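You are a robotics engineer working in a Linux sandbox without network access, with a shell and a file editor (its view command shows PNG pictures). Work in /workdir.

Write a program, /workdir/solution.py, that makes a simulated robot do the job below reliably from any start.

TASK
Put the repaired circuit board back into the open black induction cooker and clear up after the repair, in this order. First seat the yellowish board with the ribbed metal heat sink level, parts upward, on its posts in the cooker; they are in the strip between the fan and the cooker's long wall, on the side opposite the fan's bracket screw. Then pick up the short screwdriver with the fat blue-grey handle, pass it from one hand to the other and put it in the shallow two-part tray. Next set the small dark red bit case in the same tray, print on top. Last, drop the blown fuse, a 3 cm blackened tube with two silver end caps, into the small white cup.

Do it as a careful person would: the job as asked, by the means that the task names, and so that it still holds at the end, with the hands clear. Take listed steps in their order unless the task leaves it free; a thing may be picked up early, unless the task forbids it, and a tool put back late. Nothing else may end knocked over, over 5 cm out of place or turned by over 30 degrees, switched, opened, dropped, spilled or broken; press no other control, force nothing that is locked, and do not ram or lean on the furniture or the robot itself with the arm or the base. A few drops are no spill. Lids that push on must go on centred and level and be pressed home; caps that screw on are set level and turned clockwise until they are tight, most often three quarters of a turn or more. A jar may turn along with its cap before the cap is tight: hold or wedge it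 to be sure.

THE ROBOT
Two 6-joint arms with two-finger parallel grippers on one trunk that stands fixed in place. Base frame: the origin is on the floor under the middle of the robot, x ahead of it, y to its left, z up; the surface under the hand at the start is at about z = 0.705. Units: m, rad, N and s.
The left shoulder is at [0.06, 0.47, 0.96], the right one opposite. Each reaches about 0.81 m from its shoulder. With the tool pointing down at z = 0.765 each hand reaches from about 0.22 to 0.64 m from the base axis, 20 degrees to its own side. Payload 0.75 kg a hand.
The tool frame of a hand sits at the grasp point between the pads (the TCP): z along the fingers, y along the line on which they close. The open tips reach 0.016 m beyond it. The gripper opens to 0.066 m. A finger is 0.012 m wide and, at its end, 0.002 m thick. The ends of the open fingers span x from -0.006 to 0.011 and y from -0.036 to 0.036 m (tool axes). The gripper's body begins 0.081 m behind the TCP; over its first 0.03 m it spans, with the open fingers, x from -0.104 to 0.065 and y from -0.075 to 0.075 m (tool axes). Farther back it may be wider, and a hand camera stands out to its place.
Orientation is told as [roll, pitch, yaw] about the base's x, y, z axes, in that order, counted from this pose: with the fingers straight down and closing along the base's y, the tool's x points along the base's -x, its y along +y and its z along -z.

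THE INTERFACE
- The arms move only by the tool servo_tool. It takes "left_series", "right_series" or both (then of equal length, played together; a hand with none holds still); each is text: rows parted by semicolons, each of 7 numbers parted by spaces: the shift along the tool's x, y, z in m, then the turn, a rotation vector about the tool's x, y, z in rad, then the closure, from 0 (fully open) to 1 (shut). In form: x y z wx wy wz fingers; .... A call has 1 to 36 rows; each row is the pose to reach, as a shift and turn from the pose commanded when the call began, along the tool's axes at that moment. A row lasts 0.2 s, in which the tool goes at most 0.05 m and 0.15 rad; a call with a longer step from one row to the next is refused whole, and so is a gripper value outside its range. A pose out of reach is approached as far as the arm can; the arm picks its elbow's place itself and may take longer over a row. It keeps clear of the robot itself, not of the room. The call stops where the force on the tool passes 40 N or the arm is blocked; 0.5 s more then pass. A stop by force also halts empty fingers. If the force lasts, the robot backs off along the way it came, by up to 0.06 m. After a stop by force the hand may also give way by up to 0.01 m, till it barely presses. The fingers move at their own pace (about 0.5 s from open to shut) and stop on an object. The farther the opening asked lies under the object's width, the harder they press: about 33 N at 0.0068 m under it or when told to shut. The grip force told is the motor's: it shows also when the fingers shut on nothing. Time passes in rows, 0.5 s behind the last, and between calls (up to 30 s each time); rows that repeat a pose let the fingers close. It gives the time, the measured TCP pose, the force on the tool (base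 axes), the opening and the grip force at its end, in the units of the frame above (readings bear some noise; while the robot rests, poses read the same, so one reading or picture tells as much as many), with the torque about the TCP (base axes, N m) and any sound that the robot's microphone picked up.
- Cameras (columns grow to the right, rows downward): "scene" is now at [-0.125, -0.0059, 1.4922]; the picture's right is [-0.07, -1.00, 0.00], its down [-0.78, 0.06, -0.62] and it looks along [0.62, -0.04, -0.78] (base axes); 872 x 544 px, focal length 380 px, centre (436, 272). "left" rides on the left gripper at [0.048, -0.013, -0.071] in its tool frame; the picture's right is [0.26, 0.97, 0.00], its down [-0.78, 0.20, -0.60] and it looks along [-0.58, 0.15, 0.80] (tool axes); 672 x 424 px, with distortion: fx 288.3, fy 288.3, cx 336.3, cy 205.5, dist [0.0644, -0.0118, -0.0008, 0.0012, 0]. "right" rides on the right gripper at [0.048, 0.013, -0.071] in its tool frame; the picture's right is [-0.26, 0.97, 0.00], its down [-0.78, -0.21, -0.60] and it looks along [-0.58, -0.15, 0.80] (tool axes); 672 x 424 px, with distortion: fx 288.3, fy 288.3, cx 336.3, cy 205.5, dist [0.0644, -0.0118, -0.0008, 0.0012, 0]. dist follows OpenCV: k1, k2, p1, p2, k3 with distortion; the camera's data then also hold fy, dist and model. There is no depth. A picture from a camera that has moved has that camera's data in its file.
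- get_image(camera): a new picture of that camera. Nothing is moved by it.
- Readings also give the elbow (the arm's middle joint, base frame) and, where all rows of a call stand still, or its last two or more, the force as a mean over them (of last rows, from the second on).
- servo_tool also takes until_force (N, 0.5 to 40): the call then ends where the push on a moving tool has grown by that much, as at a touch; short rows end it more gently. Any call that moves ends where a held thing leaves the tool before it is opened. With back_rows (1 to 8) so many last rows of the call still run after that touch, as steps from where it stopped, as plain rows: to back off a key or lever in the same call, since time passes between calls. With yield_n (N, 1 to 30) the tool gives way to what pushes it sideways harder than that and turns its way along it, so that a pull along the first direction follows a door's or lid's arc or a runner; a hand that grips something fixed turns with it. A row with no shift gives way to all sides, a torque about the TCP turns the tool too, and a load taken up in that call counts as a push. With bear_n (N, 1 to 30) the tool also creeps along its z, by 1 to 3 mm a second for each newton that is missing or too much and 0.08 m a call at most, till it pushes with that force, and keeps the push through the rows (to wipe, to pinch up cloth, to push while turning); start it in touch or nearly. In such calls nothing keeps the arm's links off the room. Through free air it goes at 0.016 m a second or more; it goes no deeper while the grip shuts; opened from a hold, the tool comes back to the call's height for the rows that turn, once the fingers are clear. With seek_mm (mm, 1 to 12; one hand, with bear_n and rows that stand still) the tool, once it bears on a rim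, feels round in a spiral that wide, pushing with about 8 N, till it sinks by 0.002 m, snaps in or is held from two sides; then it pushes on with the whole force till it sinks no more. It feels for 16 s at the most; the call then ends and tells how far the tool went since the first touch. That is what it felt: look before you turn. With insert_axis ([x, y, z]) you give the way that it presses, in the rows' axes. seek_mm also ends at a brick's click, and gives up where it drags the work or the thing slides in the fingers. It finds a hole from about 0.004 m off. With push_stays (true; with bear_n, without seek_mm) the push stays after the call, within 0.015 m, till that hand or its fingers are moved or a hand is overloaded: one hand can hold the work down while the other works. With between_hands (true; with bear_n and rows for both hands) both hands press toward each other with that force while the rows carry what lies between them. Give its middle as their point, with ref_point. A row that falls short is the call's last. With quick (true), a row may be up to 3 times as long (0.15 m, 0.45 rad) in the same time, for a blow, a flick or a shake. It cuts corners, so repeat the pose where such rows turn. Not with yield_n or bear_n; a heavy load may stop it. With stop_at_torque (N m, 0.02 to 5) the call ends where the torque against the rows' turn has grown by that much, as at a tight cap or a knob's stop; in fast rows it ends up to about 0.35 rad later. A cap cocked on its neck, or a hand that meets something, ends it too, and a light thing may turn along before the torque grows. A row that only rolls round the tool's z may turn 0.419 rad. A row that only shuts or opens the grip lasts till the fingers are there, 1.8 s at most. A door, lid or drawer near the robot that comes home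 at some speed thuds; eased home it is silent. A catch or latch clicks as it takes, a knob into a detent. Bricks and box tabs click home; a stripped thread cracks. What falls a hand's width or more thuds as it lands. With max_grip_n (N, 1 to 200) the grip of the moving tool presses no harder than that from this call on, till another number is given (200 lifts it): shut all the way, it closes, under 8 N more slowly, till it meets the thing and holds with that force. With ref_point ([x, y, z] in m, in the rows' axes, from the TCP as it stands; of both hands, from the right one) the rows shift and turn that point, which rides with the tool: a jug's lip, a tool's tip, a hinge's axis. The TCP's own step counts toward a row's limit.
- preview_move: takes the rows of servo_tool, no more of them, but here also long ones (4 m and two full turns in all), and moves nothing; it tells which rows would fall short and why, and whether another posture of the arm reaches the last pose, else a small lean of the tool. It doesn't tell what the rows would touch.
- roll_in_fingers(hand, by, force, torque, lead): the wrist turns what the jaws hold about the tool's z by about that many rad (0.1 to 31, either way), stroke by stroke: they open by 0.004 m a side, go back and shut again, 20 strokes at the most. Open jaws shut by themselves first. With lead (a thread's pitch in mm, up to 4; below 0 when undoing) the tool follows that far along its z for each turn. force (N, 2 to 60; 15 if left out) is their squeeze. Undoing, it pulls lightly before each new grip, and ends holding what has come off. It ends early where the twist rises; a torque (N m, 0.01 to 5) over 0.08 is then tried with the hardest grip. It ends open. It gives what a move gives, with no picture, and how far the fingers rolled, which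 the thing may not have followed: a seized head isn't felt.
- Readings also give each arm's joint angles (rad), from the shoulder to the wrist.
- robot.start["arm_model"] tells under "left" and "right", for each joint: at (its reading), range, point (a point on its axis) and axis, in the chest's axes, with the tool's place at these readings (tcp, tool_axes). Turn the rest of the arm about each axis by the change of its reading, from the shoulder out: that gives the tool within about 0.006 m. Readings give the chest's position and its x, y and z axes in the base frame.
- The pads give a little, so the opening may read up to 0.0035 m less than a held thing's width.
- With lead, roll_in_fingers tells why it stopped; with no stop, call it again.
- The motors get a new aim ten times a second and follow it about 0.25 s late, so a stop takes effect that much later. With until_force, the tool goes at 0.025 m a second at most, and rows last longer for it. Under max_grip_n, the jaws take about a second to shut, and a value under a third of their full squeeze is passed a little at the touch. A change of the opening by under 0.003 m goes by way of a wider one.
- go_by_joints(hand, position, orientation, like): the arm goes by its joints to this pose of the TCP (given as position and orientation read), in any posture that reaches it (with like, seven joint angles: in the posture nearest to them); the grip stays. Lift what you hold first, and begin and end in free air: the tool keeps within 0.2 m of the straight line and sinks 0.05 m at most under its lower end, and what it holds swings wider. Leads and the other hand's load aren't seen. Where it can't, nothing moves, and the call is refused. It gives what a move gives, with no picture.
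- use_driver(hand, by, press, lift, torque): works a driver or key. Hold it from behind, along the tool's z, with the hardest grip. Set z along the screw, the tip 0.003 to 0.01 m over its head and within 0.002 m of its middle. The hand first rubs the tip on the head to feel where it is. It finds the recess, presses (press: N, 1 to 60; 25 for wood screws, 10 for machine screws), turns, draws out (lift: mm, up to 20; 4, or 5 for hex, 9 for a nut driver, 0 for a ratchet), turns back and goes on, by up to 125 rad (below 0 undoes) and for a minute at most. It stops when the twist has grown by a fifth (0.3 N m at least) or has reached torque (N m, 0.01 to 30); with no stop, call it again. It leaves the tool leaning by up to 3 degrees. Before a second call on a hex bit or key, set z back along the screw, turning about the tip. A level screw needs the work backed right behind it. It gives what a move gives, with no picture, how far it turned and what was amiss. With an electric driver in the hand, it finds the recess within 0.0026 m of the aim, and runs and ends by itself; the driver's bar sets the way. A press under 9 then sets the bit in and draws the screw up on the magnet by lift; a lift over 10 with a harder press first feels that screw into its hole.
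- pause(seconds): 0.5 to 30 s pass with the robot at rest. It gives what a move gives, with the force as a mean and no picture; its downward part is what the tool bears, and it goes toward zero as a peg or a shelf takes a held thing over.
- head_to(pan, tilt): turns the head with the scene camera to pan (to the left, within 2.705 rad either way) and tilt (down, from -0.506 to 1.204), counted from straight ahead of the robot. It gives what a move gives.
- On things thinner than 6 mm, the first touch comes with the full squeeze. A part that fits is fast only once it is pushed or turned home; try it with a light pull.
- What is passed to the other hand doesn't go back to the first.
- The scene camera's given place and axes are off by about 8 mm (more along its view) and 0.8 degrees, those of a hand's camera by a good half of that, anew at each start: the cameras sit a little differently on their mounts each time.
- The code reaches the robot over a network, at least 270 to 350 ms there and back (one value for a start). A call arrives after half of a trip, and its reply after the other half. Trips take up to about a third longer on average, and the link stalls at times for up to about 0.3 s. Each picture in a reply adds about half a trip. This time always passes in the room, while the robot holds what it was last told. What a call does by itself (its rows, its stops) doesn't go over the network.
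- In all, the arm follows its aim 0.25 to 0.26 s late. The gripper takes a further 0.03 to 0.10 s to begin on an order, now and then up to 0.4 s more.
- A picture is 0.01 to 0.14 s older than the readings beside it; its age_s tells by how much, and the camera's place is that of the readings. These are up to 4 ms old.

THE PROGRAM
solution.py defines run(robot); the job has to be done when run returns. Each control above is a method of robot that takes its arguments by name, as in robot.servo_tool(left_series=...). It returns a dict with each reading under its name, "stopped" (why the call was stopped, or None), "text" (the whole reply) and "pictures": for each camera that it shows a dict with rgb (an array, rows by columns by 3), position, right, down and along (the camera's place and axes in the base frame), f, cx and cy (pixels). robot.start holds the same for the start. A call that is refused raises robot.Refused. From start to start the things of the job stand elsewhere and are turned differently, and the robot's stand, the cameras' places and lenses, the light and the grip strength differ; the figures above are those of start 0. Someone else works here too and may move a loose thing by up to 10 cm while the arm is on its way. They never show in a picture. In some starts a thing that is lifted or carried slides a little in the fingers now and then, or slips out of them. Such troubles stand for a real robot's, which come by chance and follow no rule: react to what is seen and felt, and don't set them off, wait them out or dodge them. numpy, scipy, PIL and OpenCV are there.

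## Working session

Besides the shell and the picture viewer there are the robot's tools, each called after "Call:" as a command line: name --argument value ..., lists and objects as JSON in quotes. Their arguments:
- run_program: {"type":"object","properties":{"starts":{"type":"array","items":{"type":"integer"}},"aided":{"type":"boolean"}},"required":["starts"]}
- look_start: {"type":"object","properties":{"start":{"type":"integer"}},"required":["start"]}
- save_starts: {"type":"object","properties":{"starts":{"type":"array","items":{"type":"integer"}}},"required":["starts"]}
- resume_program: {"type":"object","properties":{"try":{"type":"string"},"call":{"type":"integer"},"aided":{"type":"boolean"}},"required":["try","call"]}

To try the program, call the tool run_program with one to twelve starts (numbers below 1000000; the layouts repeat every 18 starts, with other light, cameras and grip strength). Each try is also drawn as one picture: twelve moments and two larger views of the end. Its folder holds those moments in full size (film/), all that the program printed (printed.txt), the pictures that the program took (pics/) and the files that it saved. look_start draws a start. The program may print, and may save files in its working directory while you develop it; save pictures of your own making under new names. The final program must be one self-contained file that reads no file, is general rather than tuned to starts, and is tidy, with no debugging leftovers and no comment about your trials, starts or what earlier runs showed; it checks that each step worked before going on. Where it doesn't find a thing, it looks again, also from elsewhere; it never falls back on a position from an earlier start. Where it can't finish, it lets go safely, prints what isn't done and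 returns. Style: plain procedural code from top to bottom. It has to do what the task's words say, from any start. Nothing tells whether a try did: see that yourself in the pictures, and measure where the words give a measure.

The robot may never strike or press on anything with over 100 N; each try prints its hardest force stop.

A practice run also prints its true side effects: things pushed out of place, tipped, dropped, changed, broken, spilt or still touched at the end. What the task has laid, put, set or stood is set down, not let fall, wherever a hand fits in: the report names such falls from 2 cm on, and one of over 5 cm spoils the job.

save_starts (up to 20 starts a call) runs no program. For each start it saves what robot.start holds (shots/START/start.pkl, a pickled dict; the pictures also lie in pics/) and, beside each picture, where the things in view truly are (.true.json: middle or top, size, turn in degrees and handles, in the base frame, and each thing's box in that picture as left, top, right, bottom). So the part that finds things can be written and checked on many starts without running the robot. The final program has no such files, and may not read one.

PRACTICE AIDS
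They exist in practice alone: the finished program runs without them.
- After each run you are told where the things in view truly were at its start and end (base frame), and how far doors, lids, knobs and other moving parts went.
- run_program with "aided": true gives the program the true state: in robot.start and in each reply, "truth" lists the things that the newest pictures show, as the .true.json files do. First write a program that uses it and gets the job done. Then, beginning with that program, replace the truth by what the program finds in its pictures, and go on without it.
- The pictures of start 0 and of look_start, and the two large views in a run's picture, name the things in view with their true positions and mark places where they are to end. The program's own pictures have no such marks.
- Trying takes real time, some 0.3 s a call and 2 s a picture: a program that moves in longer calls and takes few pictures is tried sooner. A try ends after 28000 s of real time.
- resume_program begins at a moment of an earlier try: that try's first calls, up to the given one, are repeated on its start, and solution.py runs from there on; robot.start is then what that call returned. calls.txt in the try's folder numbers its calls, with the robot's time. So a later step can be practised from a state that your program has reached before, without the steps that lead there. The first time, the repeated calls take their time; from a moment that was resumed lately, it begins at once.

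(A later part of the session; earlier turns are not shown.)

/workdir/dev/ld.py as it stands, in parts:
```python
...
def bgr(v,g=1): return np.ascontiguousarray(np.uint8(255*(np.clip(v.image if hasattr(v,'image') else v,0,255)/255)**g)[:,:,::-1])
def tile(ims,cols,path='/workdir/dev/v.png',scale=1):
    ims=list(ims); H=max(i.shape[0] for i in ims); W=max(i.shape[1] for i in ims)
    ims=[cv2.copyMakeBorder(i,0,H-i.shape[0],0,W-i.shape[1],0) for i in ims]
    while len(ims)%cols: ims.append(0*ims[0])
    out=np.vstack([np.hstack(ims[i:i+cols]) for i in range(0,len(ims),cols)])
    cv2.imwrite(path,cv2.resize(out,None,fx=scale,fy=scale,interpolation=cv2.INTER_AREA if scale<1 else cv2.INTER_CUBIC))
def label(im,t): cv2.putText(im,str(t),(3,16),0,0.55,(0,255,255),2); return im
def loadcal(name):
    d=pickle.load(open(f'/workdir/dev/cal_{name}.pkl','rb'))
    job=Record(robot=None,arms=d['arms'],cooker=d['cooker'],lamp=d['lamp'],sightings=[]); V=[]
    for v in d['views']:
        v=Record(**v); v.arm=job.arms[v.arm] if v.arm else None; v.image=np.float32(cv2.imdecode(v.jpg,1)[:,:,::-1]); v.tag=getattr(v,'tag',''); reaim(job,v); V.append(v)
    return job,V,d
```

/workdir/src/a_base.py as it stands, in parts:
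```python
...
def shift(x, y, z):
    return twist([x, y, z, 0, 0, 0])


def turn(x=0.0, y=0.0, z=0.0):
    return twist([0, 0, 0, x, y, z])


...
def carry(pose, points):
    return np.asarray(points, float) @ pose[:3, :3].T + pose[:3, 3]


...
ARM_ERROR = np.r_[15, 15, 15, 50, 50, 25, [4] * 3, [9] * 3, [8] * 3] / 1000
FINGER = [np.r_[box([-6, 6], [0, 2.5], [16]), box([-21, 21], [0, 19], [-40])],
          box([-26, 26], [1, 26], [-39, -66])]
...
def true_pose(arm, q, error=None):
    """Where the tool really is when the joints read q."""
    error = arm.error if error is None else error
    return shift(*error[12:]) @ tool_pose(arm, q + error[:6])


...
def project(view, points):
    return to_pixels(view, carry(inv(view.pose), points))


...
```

```bash
cd /workdir; cat > dev/c5.py <<'E'
exec(open('/workdir/dev/ld.py').read())
ims=[]
for name in ['start0','start8','start4','start29','start49']:
    job,V,d=loadcal(name)
    if name=='start49':
        for n,m,p in d['sight']: print(n,m,np.round(project(V[n],carry(job.cooker,MARKS[m])).ravel()-p,1))
    for h,arm in job.arms.items():
        Vs=[v for v in V[1:] if v.arm is arm]; mx=np.percentile([v.image for v in Vs],85,axis=0); v=Vs[0]
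        T=true_pose(arm,v.q)
        for s in (1,-1):
            F=carry(T,(FINGER[0]+[0,v.state[h][1]/2,0])*[1,s,1]); uv=project(v,F); c=uv[:4].mean(0).astype(int)
            im=cv2.resize(bgr(mx[c[1]-30:c[1]+30,c[0]-30:c[0]+30],0.6),None,fx=5,fy=5,interpolation=cv2.INTER_CUBIC)
            cv2.polylines(im,[cv2.convexHull(np.int32((uv-c+30.5)*5))],True,(0,0,255),1); ims.append(label(im,name+h[0]))
tile(ims,4,scale=0.8)
E
python dev/c5.py
```

```text
1 [np.int64(0), np.int64(2), np.int64(3), np.int64(4), np.int64(5), np.int64(6), np.int64(7)] [ 0.1  0.2  0.1  0.2  0.   0.8 -0.  -0.2 -0.3 -0.7  0.1 -0.1  0.1  0.2]
2 [np.int64(2), np.int64(3), np.int64(4)] [-0.5 -0.  -0.5  0.1 -0.1 -0.7]
3 [np.int64(1), np.int64(4), np.int64(5), np.int64(6)] [-0.4  0.2  0.5 -0.6 -0.2 -0.3 -0.1  0. ]
5 [np.int64(3), np.int64(4), np.int64(7)] [ 0.2 -0.8 -0.7 -0.  -0.1  0. ]
6 [np.int64(0), np.int64(2), np.int64(3)] [ 0.4  0.2 -0.3  0.3 -0.1  0.2]
7 [np.int64(0), np.int64(4), np.int64(6), np.int64(7)] [ 0.1  0.  -0.   0.1  0.2 -0.1 -0.2 -0. ]
4 [np.int64(2), np.int64(4), np.int64(7)] [ 0.4  0.3  0.3 -0.1  0.4  0.4]
14 [np.int64(0), np.int64(2), np.int64(3), np.int64(4), np.int64(5), np.int64(6), np.int64(7)] [-0.5 -0.1  0.5  0.3  0.4  0.8  0.4  0.3  0.5  0.5 -0.5  0.5  0.7  0.5]
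15 [np.int64(1), np.int64(3), np.int64(7)] [ 0.4 -0.8  0.1 -0.3  0.7 -1.1]
16 [np.int64(1), np.int64(3), np.int64(4), np.int64(7)] [-1.  -0.5 -0.3  1.3 -0.8  0.3 -0.2  0.6]
17 [np.int64(0), np.int64(1), np.int64(4)] [ 0.4 -1.   1.1 -0.7  1.4 -0.2]
19 [np.int64(0), np.int64(1), np.int64(2), np.int64(4), np.int64(7)] [-0.2 -0.5  0.3 -0.1  0.5 -0.2  1.  -0.2 -0.1  0.3]
20 [np.int64(4), np.int64(6), np.int64(7)] [-0.2  0.5 -0.9  0.5 -0.4  0.4]
18 [np.int64(5), np.int64(6)] [ 0.6  0.5  0.9 -0.5]
8 [np.int64(2)] [-0.3 -0.3]
9 [np.int64(1), np.int64(2)] [-0.   0.3  0.4 -0.2]
13 [np.int64(2)] [0.9 0.4]
21 [np.int64(1), np.int64(6), np.int64(7)] [0.5 0.2 0.3 1.5 1.  1.4]
22 [np.int64(2), np.int64(3)] [ 0.4 -0.3 -1.1 -1.5]
23 [np.int64(0), np.int64(6)] [ 0.1 -1.8 -0.6 -1.2]
24 [np.int64(1), np.int64(7)] [-0.1 -0.2  0.   0.5]
25 [np.int64(0), np.int64(5), np.int64(7)] [-0.3 -0.7 -0.1  0.2 -1.2  0.1]
26 [np.int64(0), np.int64(2), np.int64(7)] [-1.1 -0.4 -0.1  0.2 -0.   0.5]
27 [np.int64(0)] [-0.2 -0.4]
```

View /workdir/dev/v.png

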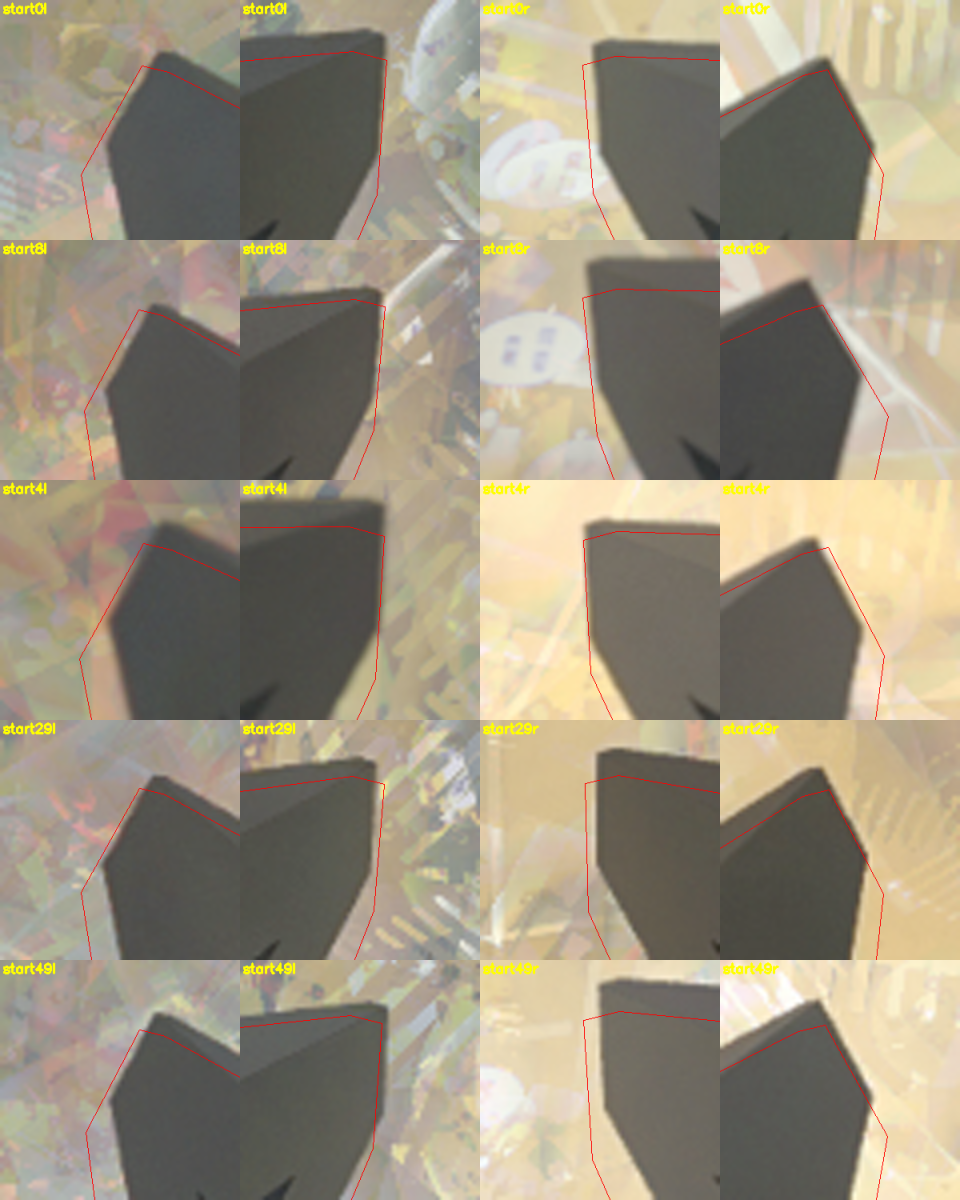

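```bash
cd /workdir; sed -i 's/box(\[-6, 6\], \[0, 2.5\], \[16\]), box(\[-21, 21\], \[0, 19\], \[-40\])/box([-4.5, 7.5], [0.5, 2.5], [16]), box([-19, 22], [1, 19], [-40])/' src/a_base.py; cat >> dev/ld.py <<'E'
def rect(v,pose,hx,hy,cell,g=0.7,grid=0.01):
    xs=np.arange(-hx,hx,cell); ys=np.arange(hy,-hy,-cell); x,y=np.meshgrid(xs,ys)
    im=bgr(cv2.remap(v.image,np.float32(project(v,carry(pose,np.dstack([x,y,0*x])))),None,cv2.INTER_CUBIC),g)
    if grid:
        for a in np.arange(-20,21)*grid:
            if abs(a)<hx: cv2.putText(im,'%d'%round(a*1e3),(int((a+hx)/cell)-8,im.shape[0]-3),0,0.35,(0,255,255))
            for b in np.arange(-20,21)*grid:
                if abs(a)<hx and abs(b)<hy: cv2.drawMarker(im,(int(round((a+hx)/cell)),int(round((hy-b)/cell))),(0,255,0),cv2.MARKER_CROSS,3)
    return im
def tpose(job,d,n,dz=0):
    t=d['truth'][n]; return job.cooker@inv(d['true'])@shift(*t['centre'])@turn(z=np.radians(t['yaw']))@shift(0,0,dz)
E
cat > dev/c6.py <<'E'
exec(open('/workdir/dev/ld.py').read())
ims=[]
for name in ['start0','start29','start49']:
    job,V,d=loadcal(name)
    for k in (23,24,25,20):
        ims.append(label(rect(V[k],tpose(job,d,'stubby screwdriver')@shift(0.025,0,0),0.08,0.028,0.0002),k))
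tile(ims,2)
E
python dev/c6.py
```

```text
(no output)
```

View /workdir/dev/v.png

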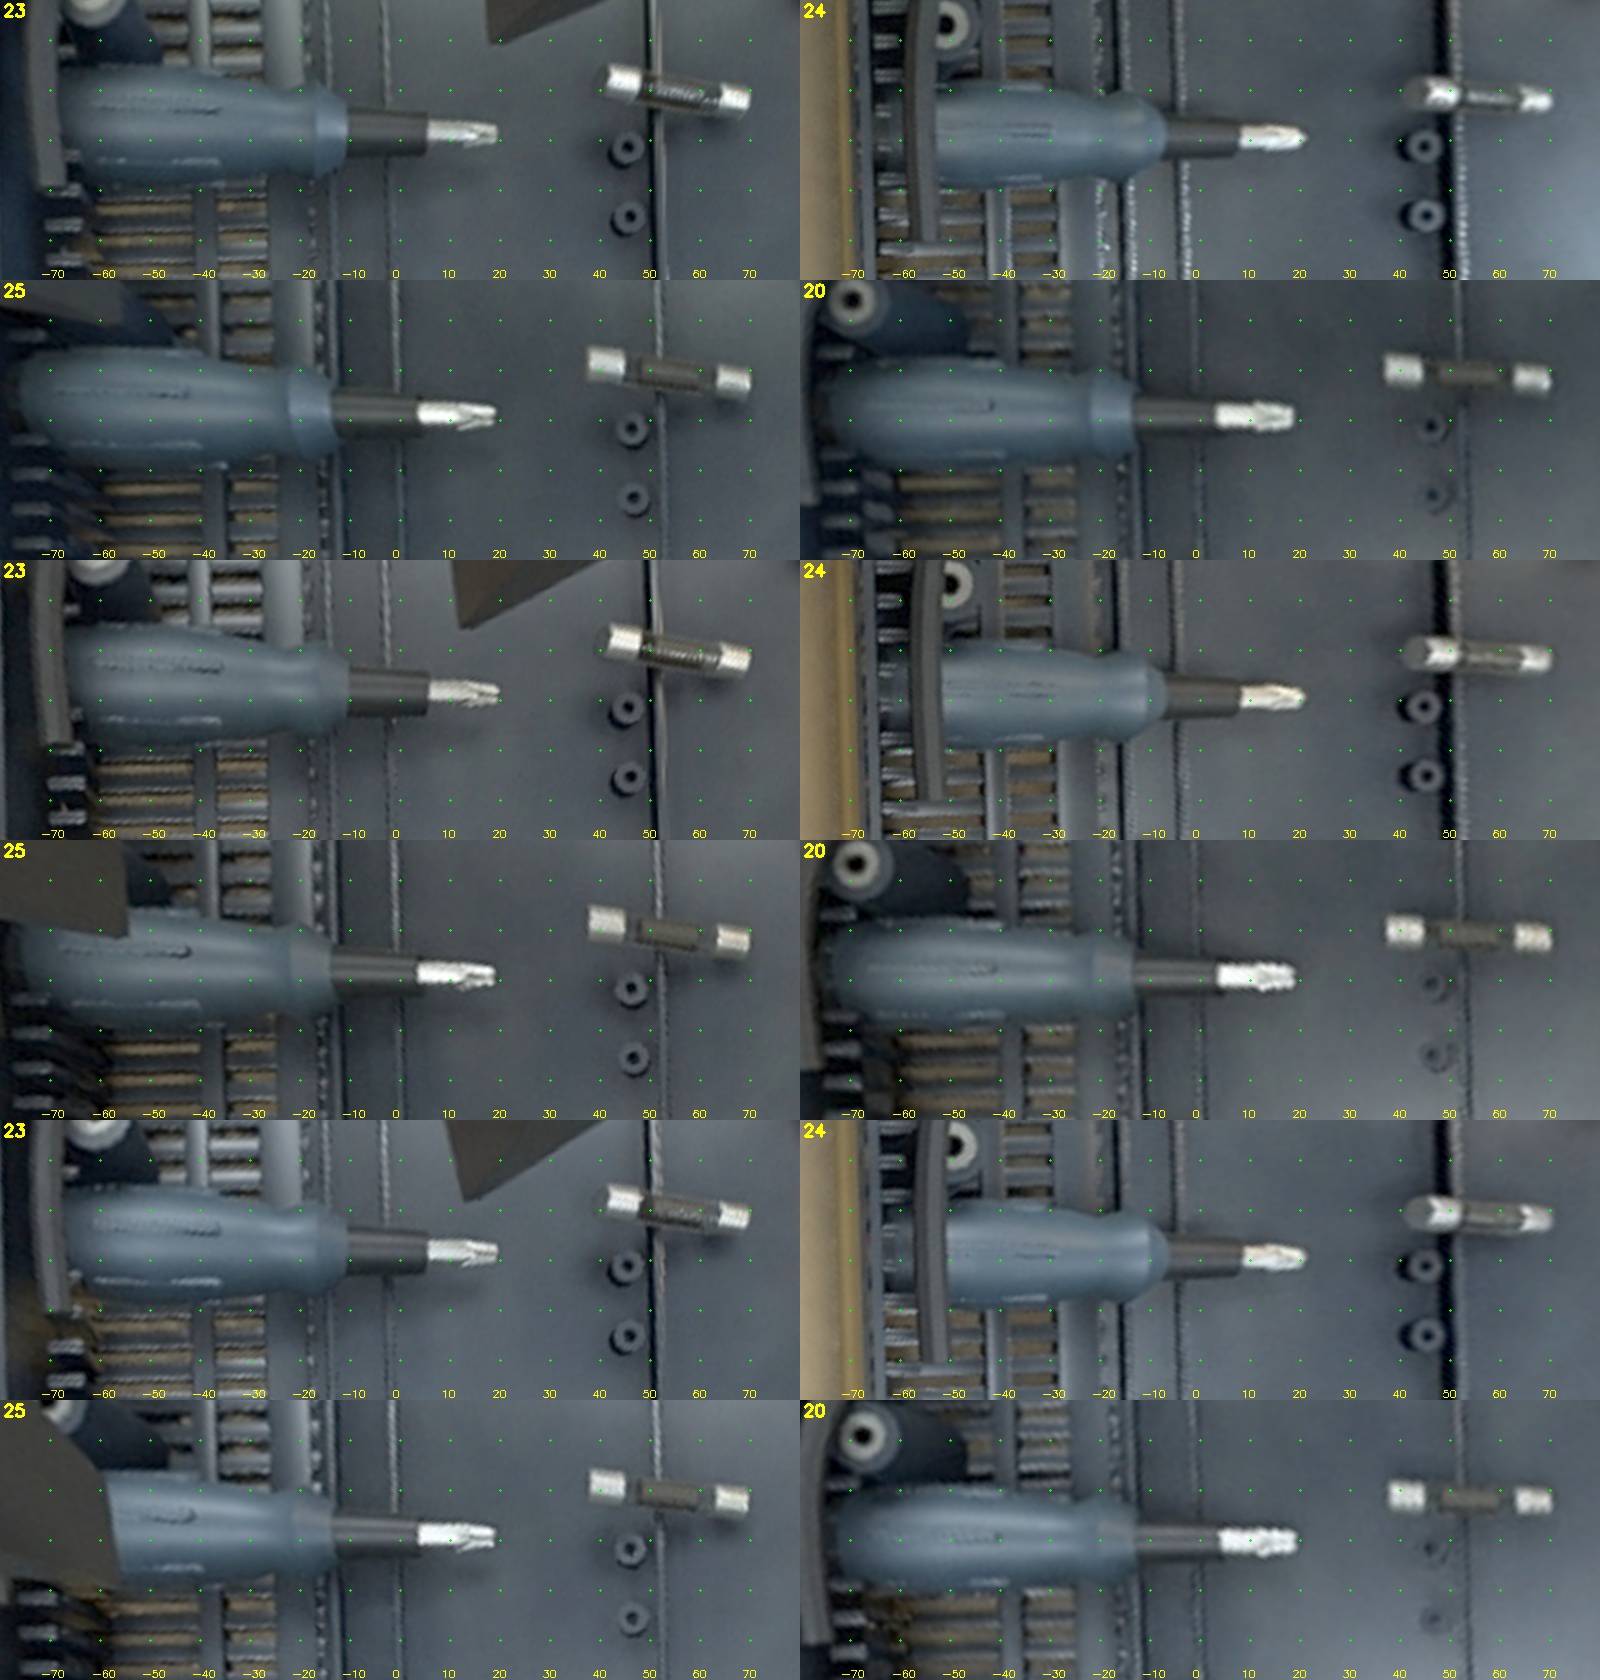

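```bash
cd /workdir; cat > dev/c6.py <<'E'
exec(open('/workdir/dev/ld.py').read())
ims=[]
for name in ['start0','start4','start29']:
    job,V,d=loadcal(name)
    ims.append(rect(V[12],tpose(job,d,'sorting tray',0.015),0.09,0.065,0.00045,1))
    ims.append(rect(V[10],tpose(job,d,'dark red bit case',0.012),0.045,0.0325,0.000225,1))
    ims.append(rect(V[27],tpose(job,d,'parts washing cup',0.029),0.045,0.0325,0.000225,1))
    ims.append(rect(V[8],tpose(job,d,'cooker circuit board',0.0175)@shift(0.04,0,0),0.06,0.0433,0.0003,1))
tile(ims,4)
E
python dev/c6.py
```

```text
(no output)
```

View /workdir/dev/v.png

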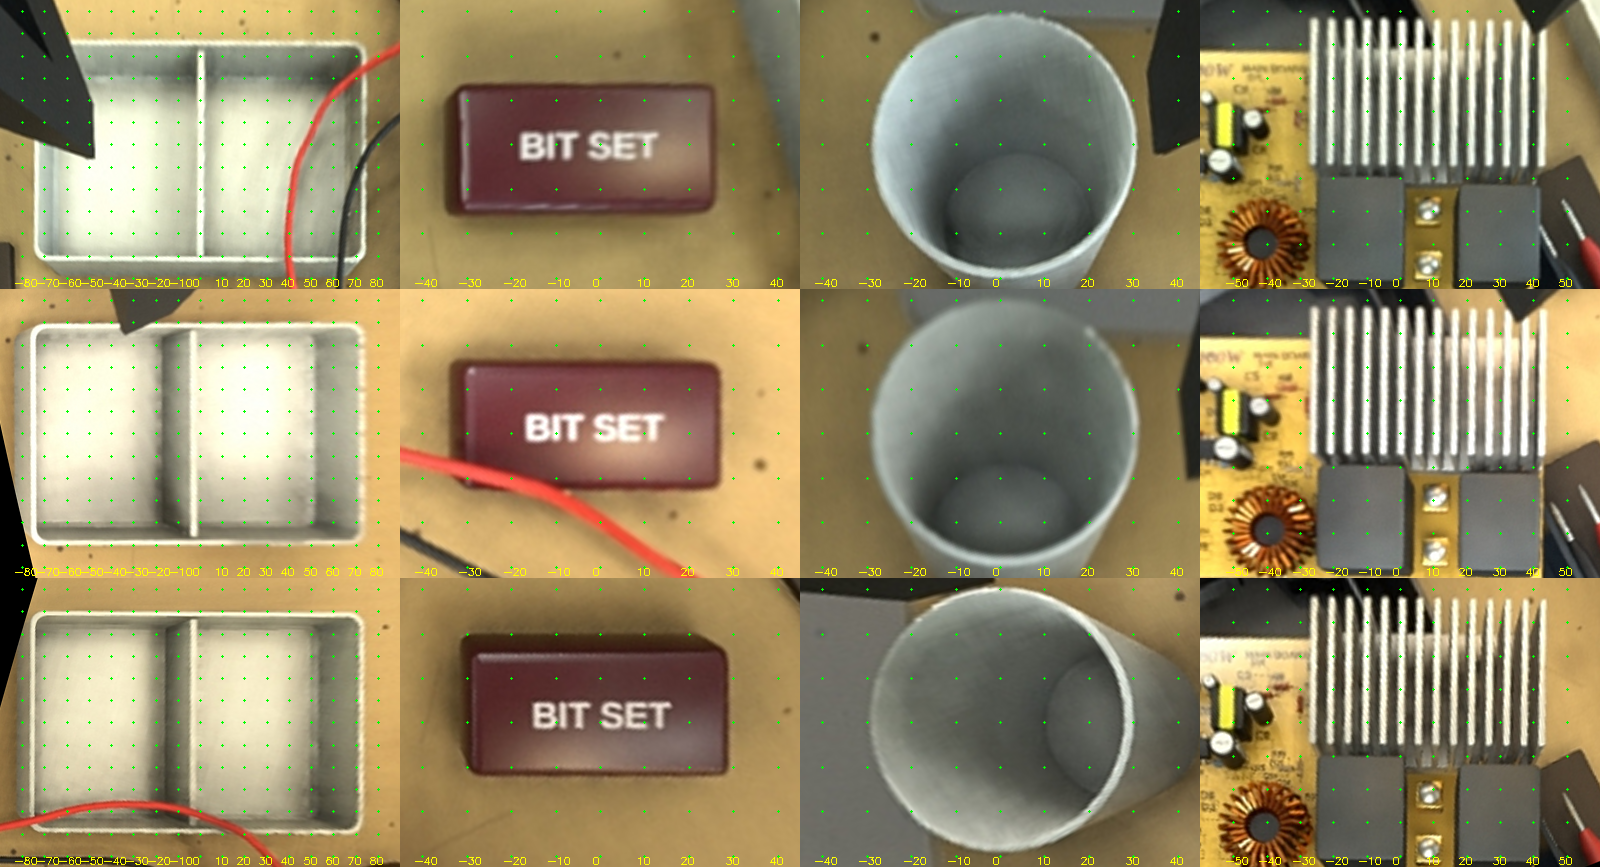

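```bash
cd /workdir; ls; ls src dev; wc -l src/*.py; cat src/a_base.py
```

```text
dev
pics
runs
shots
solution.py
src
start0
dev:
L.pkl
a1.py
a2.py
a3.py
a4.py
a5.py
a6.py
base.py
c1.py
c2.py
c3.py
c4.py
c5.py
c6.py
cal_start0.pkl
cal_start29.pkl
cal_start4.pkl
cal_start49.pkl
cal_start8.pkl
exp1.py
feat.pkl
hook.py
ld.py
m0.png
m1.png
map0.pkl
map1.pkl
mk.sh
mont.py
plan1.py
plan2.py
pnp.py
pnp_start0.pkl
pnp_start29.pkl
pnp_start4.pkl
pnp_start49.pkl
pnp_start8.pkl
sfm.pkl
sfm.py
sfm2.py
show.py
t1.py
t2.py
t3.py
t4.py
t5.py
t6.py
t7.py
t8.py
t9.py
tab.py
tools.py
tour_solution.py
v.png
v2.png

src:
a_base.py
b_poses.py
c_calib.py
  314 src/a_base.py
   76 src/b_poses.py
  107 src/c_calib.py
  497 total
"""Seat the circuit board in the cooker, then put away screwdriver, bit case and fuse.

The arms' readings are some degrees off, so each arm first calibrates itself on the
cooker's brass screw bosses. Things are found by matching simple solid models to the
pictures. Poses are 4 x 4 matrices in the base frame; units are m, rad and N.
"""
from itertools import product
from types import SimpleNamespace as Record

import cv2
import numpy as np
from numpy.linalg import inv, norm
from scipy.optimize import least_squares
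from scipy.spatial import ConvexHull
from scipy.spatial.transform import Rotation


class Trouble(Exception):
    """A step cannot be carried on as planned."""


# ---------------------------------------------------------------- geometry

def twist(six):
    """Pose from a shift and a rotation vector."""
    pose = np.eye(4)
    pose[:3, 3] = six[:3]
    pose[:3, :3] = cv2.Rodrigues(np.array(six[3:], float))[0]
    return pose


def shift(x, y, z):
    return twist([x, y, z, 0, 0, 0])


def turn(x=0.0, y=0.0, z=0.0):
    return twist([0, 0, 0, x, y, z])


def step_to(start, end):
    """Shift and rotation vector from one pose to another, in the axes of the first."""
    change = inv(start) @ end
    return np.r_[change[:3, 3], Rotation.from_matrix(change[:3, :3]).as_rotvec()]


def carry(pose, points):
    return np.asarray(points, float) @ pose[:3, :3].T + pose[:3, 3]


def placed(pose, position):
    """The same axes at another position."""
    return shift(*(position - pose[:3, 3])) @ pose


def raised(pose, height):
    return shift(0, 0, height) @ pose


def heading(direction):
    return np.arctan2(direction[1], direction[0])


def tilt_of(pose):
    return np.arccos(np.clip(pose[2, 2], -1, 1))


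def box(xs, ys, zs):
    """Corners of a box or rectangle, given in mm."""
    return np.array(list(product(xs, ys, zs)), float) / 1000


def solid(corners, margin):
    """Bounding planes of a convex body, grown by a margin."""
    planes = np.unique(ConvexHull(corners).equations.round(6), axis=0)
    return planes - [0, 0, 0, margin]


def hidden(points, eye, planes):
    """Which points lie in or behind a convex body, as seen from the eye."""
    at_point = points @ planes[:, :3].T + planes[:, 3]
    rise = planes[:, :3] @ eye + planes[:, 3] - at_point
    crossing = -at_point / np.where(rise == 0, 1e-12, rise)
    enter = np.where(rise < 0, crossing, 0).max(-1)
    leave = np.where(rise >= 0, crossing, 1).min(-1)
    return np.maximum(enter, 0) < np.minimum(leave, 1)


# ---------------------------------------------------------------- the arms

SIDES = {"left": 1, "right": -1}
DOWN = turn(y=np.pi)
FULL_OPENING = 0.066
TIP = 0.016
UPPER_ARM, FOREARM, HAND = np.array([0.06, 0, 0.3]), 0.3, 0.2
JOINT_LOW = np.array([-3.0, -1.7, 0.62, -2.9, 0.2, -2.9])
JOINT_HIGH = np.array([3.0, 1.18, 2.9, 2.9, 2.1, 2.9])
# Friction lets each joint rest this far to either side of its mean sag.
JOINT_PLAY = np.array([2.5, 17, 7, 2.5, 4, 2]) / 1000
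JOINT_SAG = np.array([0, 8, -2, -3, 2, 3]) / 1000
# Likely size of an arm's errors: joint zeros, camera shift and turn, shoulder place.
ARM_ERROR = np.r_[15, 15, 15, 50, 50, 25, [4] * 3, [9] * 3, [8] * 3] / 1000
FINGER = [np.r_[box([-4.5, 7.5], [0.5, 2.5], [16]), box([-19, 22], [1, 19], [-40])],
          box([-26, 26], [1, 26], [-39, -66])]
GRIPPER_BODY = box([-104, 65], [-75, 75], [-66, -150])


def tool_pose(arm, q):
    """Where the tool of a faultless arm is at these joint angles."""
    elbow = shift(*arm.shoulder) @ turn(z=q[0]) @ turn(y=q[1]) @ shift(*UPPER_ARM)
    wrist = elbow @ turn(y=q[2]) @ shift(0, 0, FOREARM) @ turn(z=q[3]) @ turn(y=q[4])
    return wrist @ twist([0, 0, HAND, 0, 0, q[5]])


def joint_angles(arm, pose):
    """The inverse of tool_pose; the elbow comes out straight where the pose is too far."""
    wrist = pose[:3, 3] - HAND * pose[:3, 2] - arm.shoulder
    span, upper = norm(wrist), norm(UPPER_ARM)
    crank = np.arctan2(UPPER_ARM[0], UPPER_ARM[2])
    at_shoulder = np.arccos(np.clip((span**2 + upper**2 - FOREARM**2) / (2 * span * upper), -1, 1))
    at_elbow = np.arccos(np.clip((span**2 - upper**2 - FOREARM**2) / (2 * upper * FOREARM), -1, 1))
    q = [heading(wrist), np.arccos(wrist[2] / span) - at_shoulder - crank, at_elbow + crank]
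    rest = inv(turn(z=q[0]) @ turn(y=q[1] + q[2])) @ pose
    return np.r_[q, heading(rest[:3, 2]), tilt_of(rest), np.arctan2(rest[2, 1], -rest[2, 0])]


def true_pose(arm, q, error=None):
    """Where the tool really is when the joints read q."""
    error = arm.error if error is None else error
    return shift(*error[12:]) @ tool_pose(arm, q + error[:6])


def joints_for(arm, pose):
    """What the joints read when the tool really is at this pose."""
    return joint_angles(arm, shift(*-arm.error[12:]) @ pose) - arm.error[:6]


def where(arm):
    return true_pose(arm, arm.q)


def read_pose(reading, hand):
    roll, pitch, yaw = reading[hand + "_orientation"]
    return shift(*reading[hand + "_position"]) @ turn(z=yaw) @ turn(y=pitch) @ turn(x=roll) @ DOWN


def camera_pose(picture):
    pose = shift(*picture["position"])
    pose[:3, :3] = np.transpose([picture["right"], picture["down"], picture["along"]])
    return pose


def take_reading(job, reading):
    for hand, arm in job.arms.items():
        arm.q = joint_angles(arm, read_pose(reading, hand))
        arm.opening = reading[hand + "_opening"]
        if reading["stopped"]:
            arm.command = read_pose(reading, hand)


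def set_up(robot):
    job = Record(robot=robot, arms={}, cooker=None, lamp=None)
    for hand, side in SIDES.items():
        pose = read_pose(robot.start, hand)
        job.arms[hand] = Record(
            name=hand, side=side, shoulder=np.array([0.06, 0.47 * side, 0.96]),
            mount=inv(pose) @ camera_pose(robot.start["pictures"][hand]),
            error=np.zeros(len(ARM_ERROR)), command=pose, sag=JOINT_SAG.copy(), closure=0.0)
    take_reading(job, robot.start)
    return job


def other(job, arm):
    return job.arms["right" if arm.name == "left" else "left"]


# ---------------------------------------------------------------- moving

def send(job, arm, poses, **options):
    """Command the poses one after another. Returns why the arm stopped, or None."""
    rows = []
    for start, end in zip([arm.command] + poses, poses):
        step = step_to(start, end)
        parts = int(max(norm(step[:3]) / 0.045, norm(step[3:]) / 0.14)) + 1
        rows += [start @ twist(step * (k + 1) / parts) for k in range(parts)]
    for first in range(0, len(rows), 36):
        batch = rows[first:first + 36]
        text = ";".join(" ".join(f"{v:.5f}" for v in [*step_to(arm.command, row), arm.closure])
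                        for row in batch)
        reading = job.robot.servo_tool(**{arm.name + "_series": text}, **options)
        arm.command = batch[-1]
        take_reading(job, reading)
        if reading["stopped"]:
            return reading["stopped"]
    return None


def follow(job, arm, path, **options):
    """Lead the joints along a path, each command running ahead by the joint's friction."""
    start, poses = arm.q, []
    last, command = start, joint_angles(arm, arm.command)
    for q in path:
        way = np.sign(q - last) * (abs(q - last) > 0.0012)
        command = np.where(way == 0, command, q - arm.sag + way * JOINT_PLAY)
        last = np.where(way == 0, last, q)
        poses.append(tool_pose(arm, command))
    stopped = send(job, arm, poses, **options)
    if not stopped:
        lag = arm.q - command
        slid = (arm.q - start) * way > 0.004
        sag = np.where(slid, lag + way * JOINT_PLAY, np.clip(arm.sag, lag - JOINT_PLAY, lag + JOINT_PLAY))
        arm.sag = np.clip(arm.sag + 0.6 * (sag - arm.sag), JOINT_SAG - 0.025, JOINT_SAG + 0.025)
    return stopped


def path_to(arm, goal, pace, straight):
    """Joint angles for each row of a move; pace is the tool's way in one row."""
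    start, end = where(arm), joints_for(arm, goal)
    step = step_to(start, goal)
    rows = int(max(norm(step[:3]) / pace, abs(end - arm.q).max() / (5 * pace))) + 1
    if straight:
        return [joints_for(arm, start @ twist(step * (k + 1) / rows)) for k in range(rows)]
    return [arm.q + (end - arm.q) * (k + 1) / rows for k in range(rows)]


def move(job, arm, goal, within=0.006, pace=0.022, straight=True):
    """Bring the tool to the goal, and correct until it is close enough."""
    stops = 0
    for _ in range(6):
        stopped = follow(job, arm, path_to(arm, goal, pace, straight))
        stops += bool(stopped)
        if stops > 2:
            raise Trouble(f"the {arm.name} arm is blocked")
        miss = step_to(where(arm), goal)
        if norm(miss[:3]) < within and norm(miss[3:]) < 0.008 + 4 * within:
            return


def set_fingers(job, arm, opening):
    arm.closure = float(np.clip(1 - opening / FULL_OPENING, 0, 1))
    send(job, arm, [arm.command] * 3)


def park(job, arm):
    move(job, arm, shift(0.25, 0.34 * arm.side, 0.96) @ DOWN, within=0.03, straight=False)


# ---------------------------------------------------------------- pictures

def hand_solids(pose, opening, with_body):
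    parts = [(part + [0, opening / 2, 0]) * [1, side, 1] for part in FINGER for side in (1, -1)]
    return [solid(carry(pose, part), 0.002) for part in parts + [GRIPPER_BODY] * with_body]


def take_view(job, arm=None):
    """A picture from a hand's camera, or from the scene camera."""
    name = arm.name if arm else "scene"
    picture = job.robot.get_image(camera=name)["pictures"][name]
    view = Record(arm=arm, image=np.float32(picture["rgb"]), pose=camera_pose(picture),
                  focal=np.array([picture["f"], picture.get("fy", picture["f"])]),
                  centre=np.array([picture["cx"], picture["cy"]]),
                  distortion=picture.get("dist", np.zeros(5)),
                  hands=[(each, each.q, each.opening) for each in job.arms.values()])
    if arm:
        view.q = joint_angles(arm, view.pose @ inv(arm.mount))
    aim_view(view)
    return view


def eye_pose(arm, q, error=None):
    error = arm.error if error is None else error
    return true_pose(arm, q, error) @ twist(error[6:12]) @ arm.mount


def aim_view(view):
    """Give a view its calibrated pose and the hands that stand in its way."""
    if view.arm:
        view.pose = eye_pose(view.arm, view.q)
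    view.blockers = [part for arm, q, opening in view.hands
                     for part in hand_solids(true_pose(arm, q), opening, arm is not view.arm)]


def to_pixels(view, local):
    """Pixels of points given in the camera's axes."""
    k1, k2, p1, p2 = view.distortion[:4]
    flat = np.clip(local[..., :2] / np.maximum(local[..., 2:], 1e-4), -1.7, 1.7)
    x, y = flat[..., 0], flat[..., 1]
    r = x * x + y * y
    radial = 1 + k1 * r + k2 * r * r
    bent = np.stack([x * radial + 2 * p1 * x * y + p2 * (r + 2 * x * x),
                     y * radial + 2 * p2 * x * y + p1 * (r + 2 * y * y)], -1)
    return bent * view.focal + view.centre


def project(view, points):
    return to_pixels(view, carry(inv(view.pose), points))


def visible(view, points, more_solids=()):
    pixels = project(view, points)
    seen = ((pixels > 3) & (pixels < np.array(view.image.shape[1::-1]) - 4)).all(-1)
    for planes in [*view.blockers, *more_solids]:
        seen[seen] = ~hidden(points[seen], view.pose[:3, 3], planes)
    return seen


def sample(image, pixels):
    return cv2.remap(image, np.float32(pixels), None, cv2.INTER_LINEAR, borderMode=cv2.BORDER_REPLICATE)


def plane_grid(pose, half, cell):
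    """A square of points in the x-y plane of a pose; columns run along x, rows along y."""
    ticks = np.arange(-round(half / cell), round(half / cell) + 1) * cell
    x, y = np.meshgrid(ticks, ticks)
    return carry(pose, np.dstack([x, y, 0 * x]))
```

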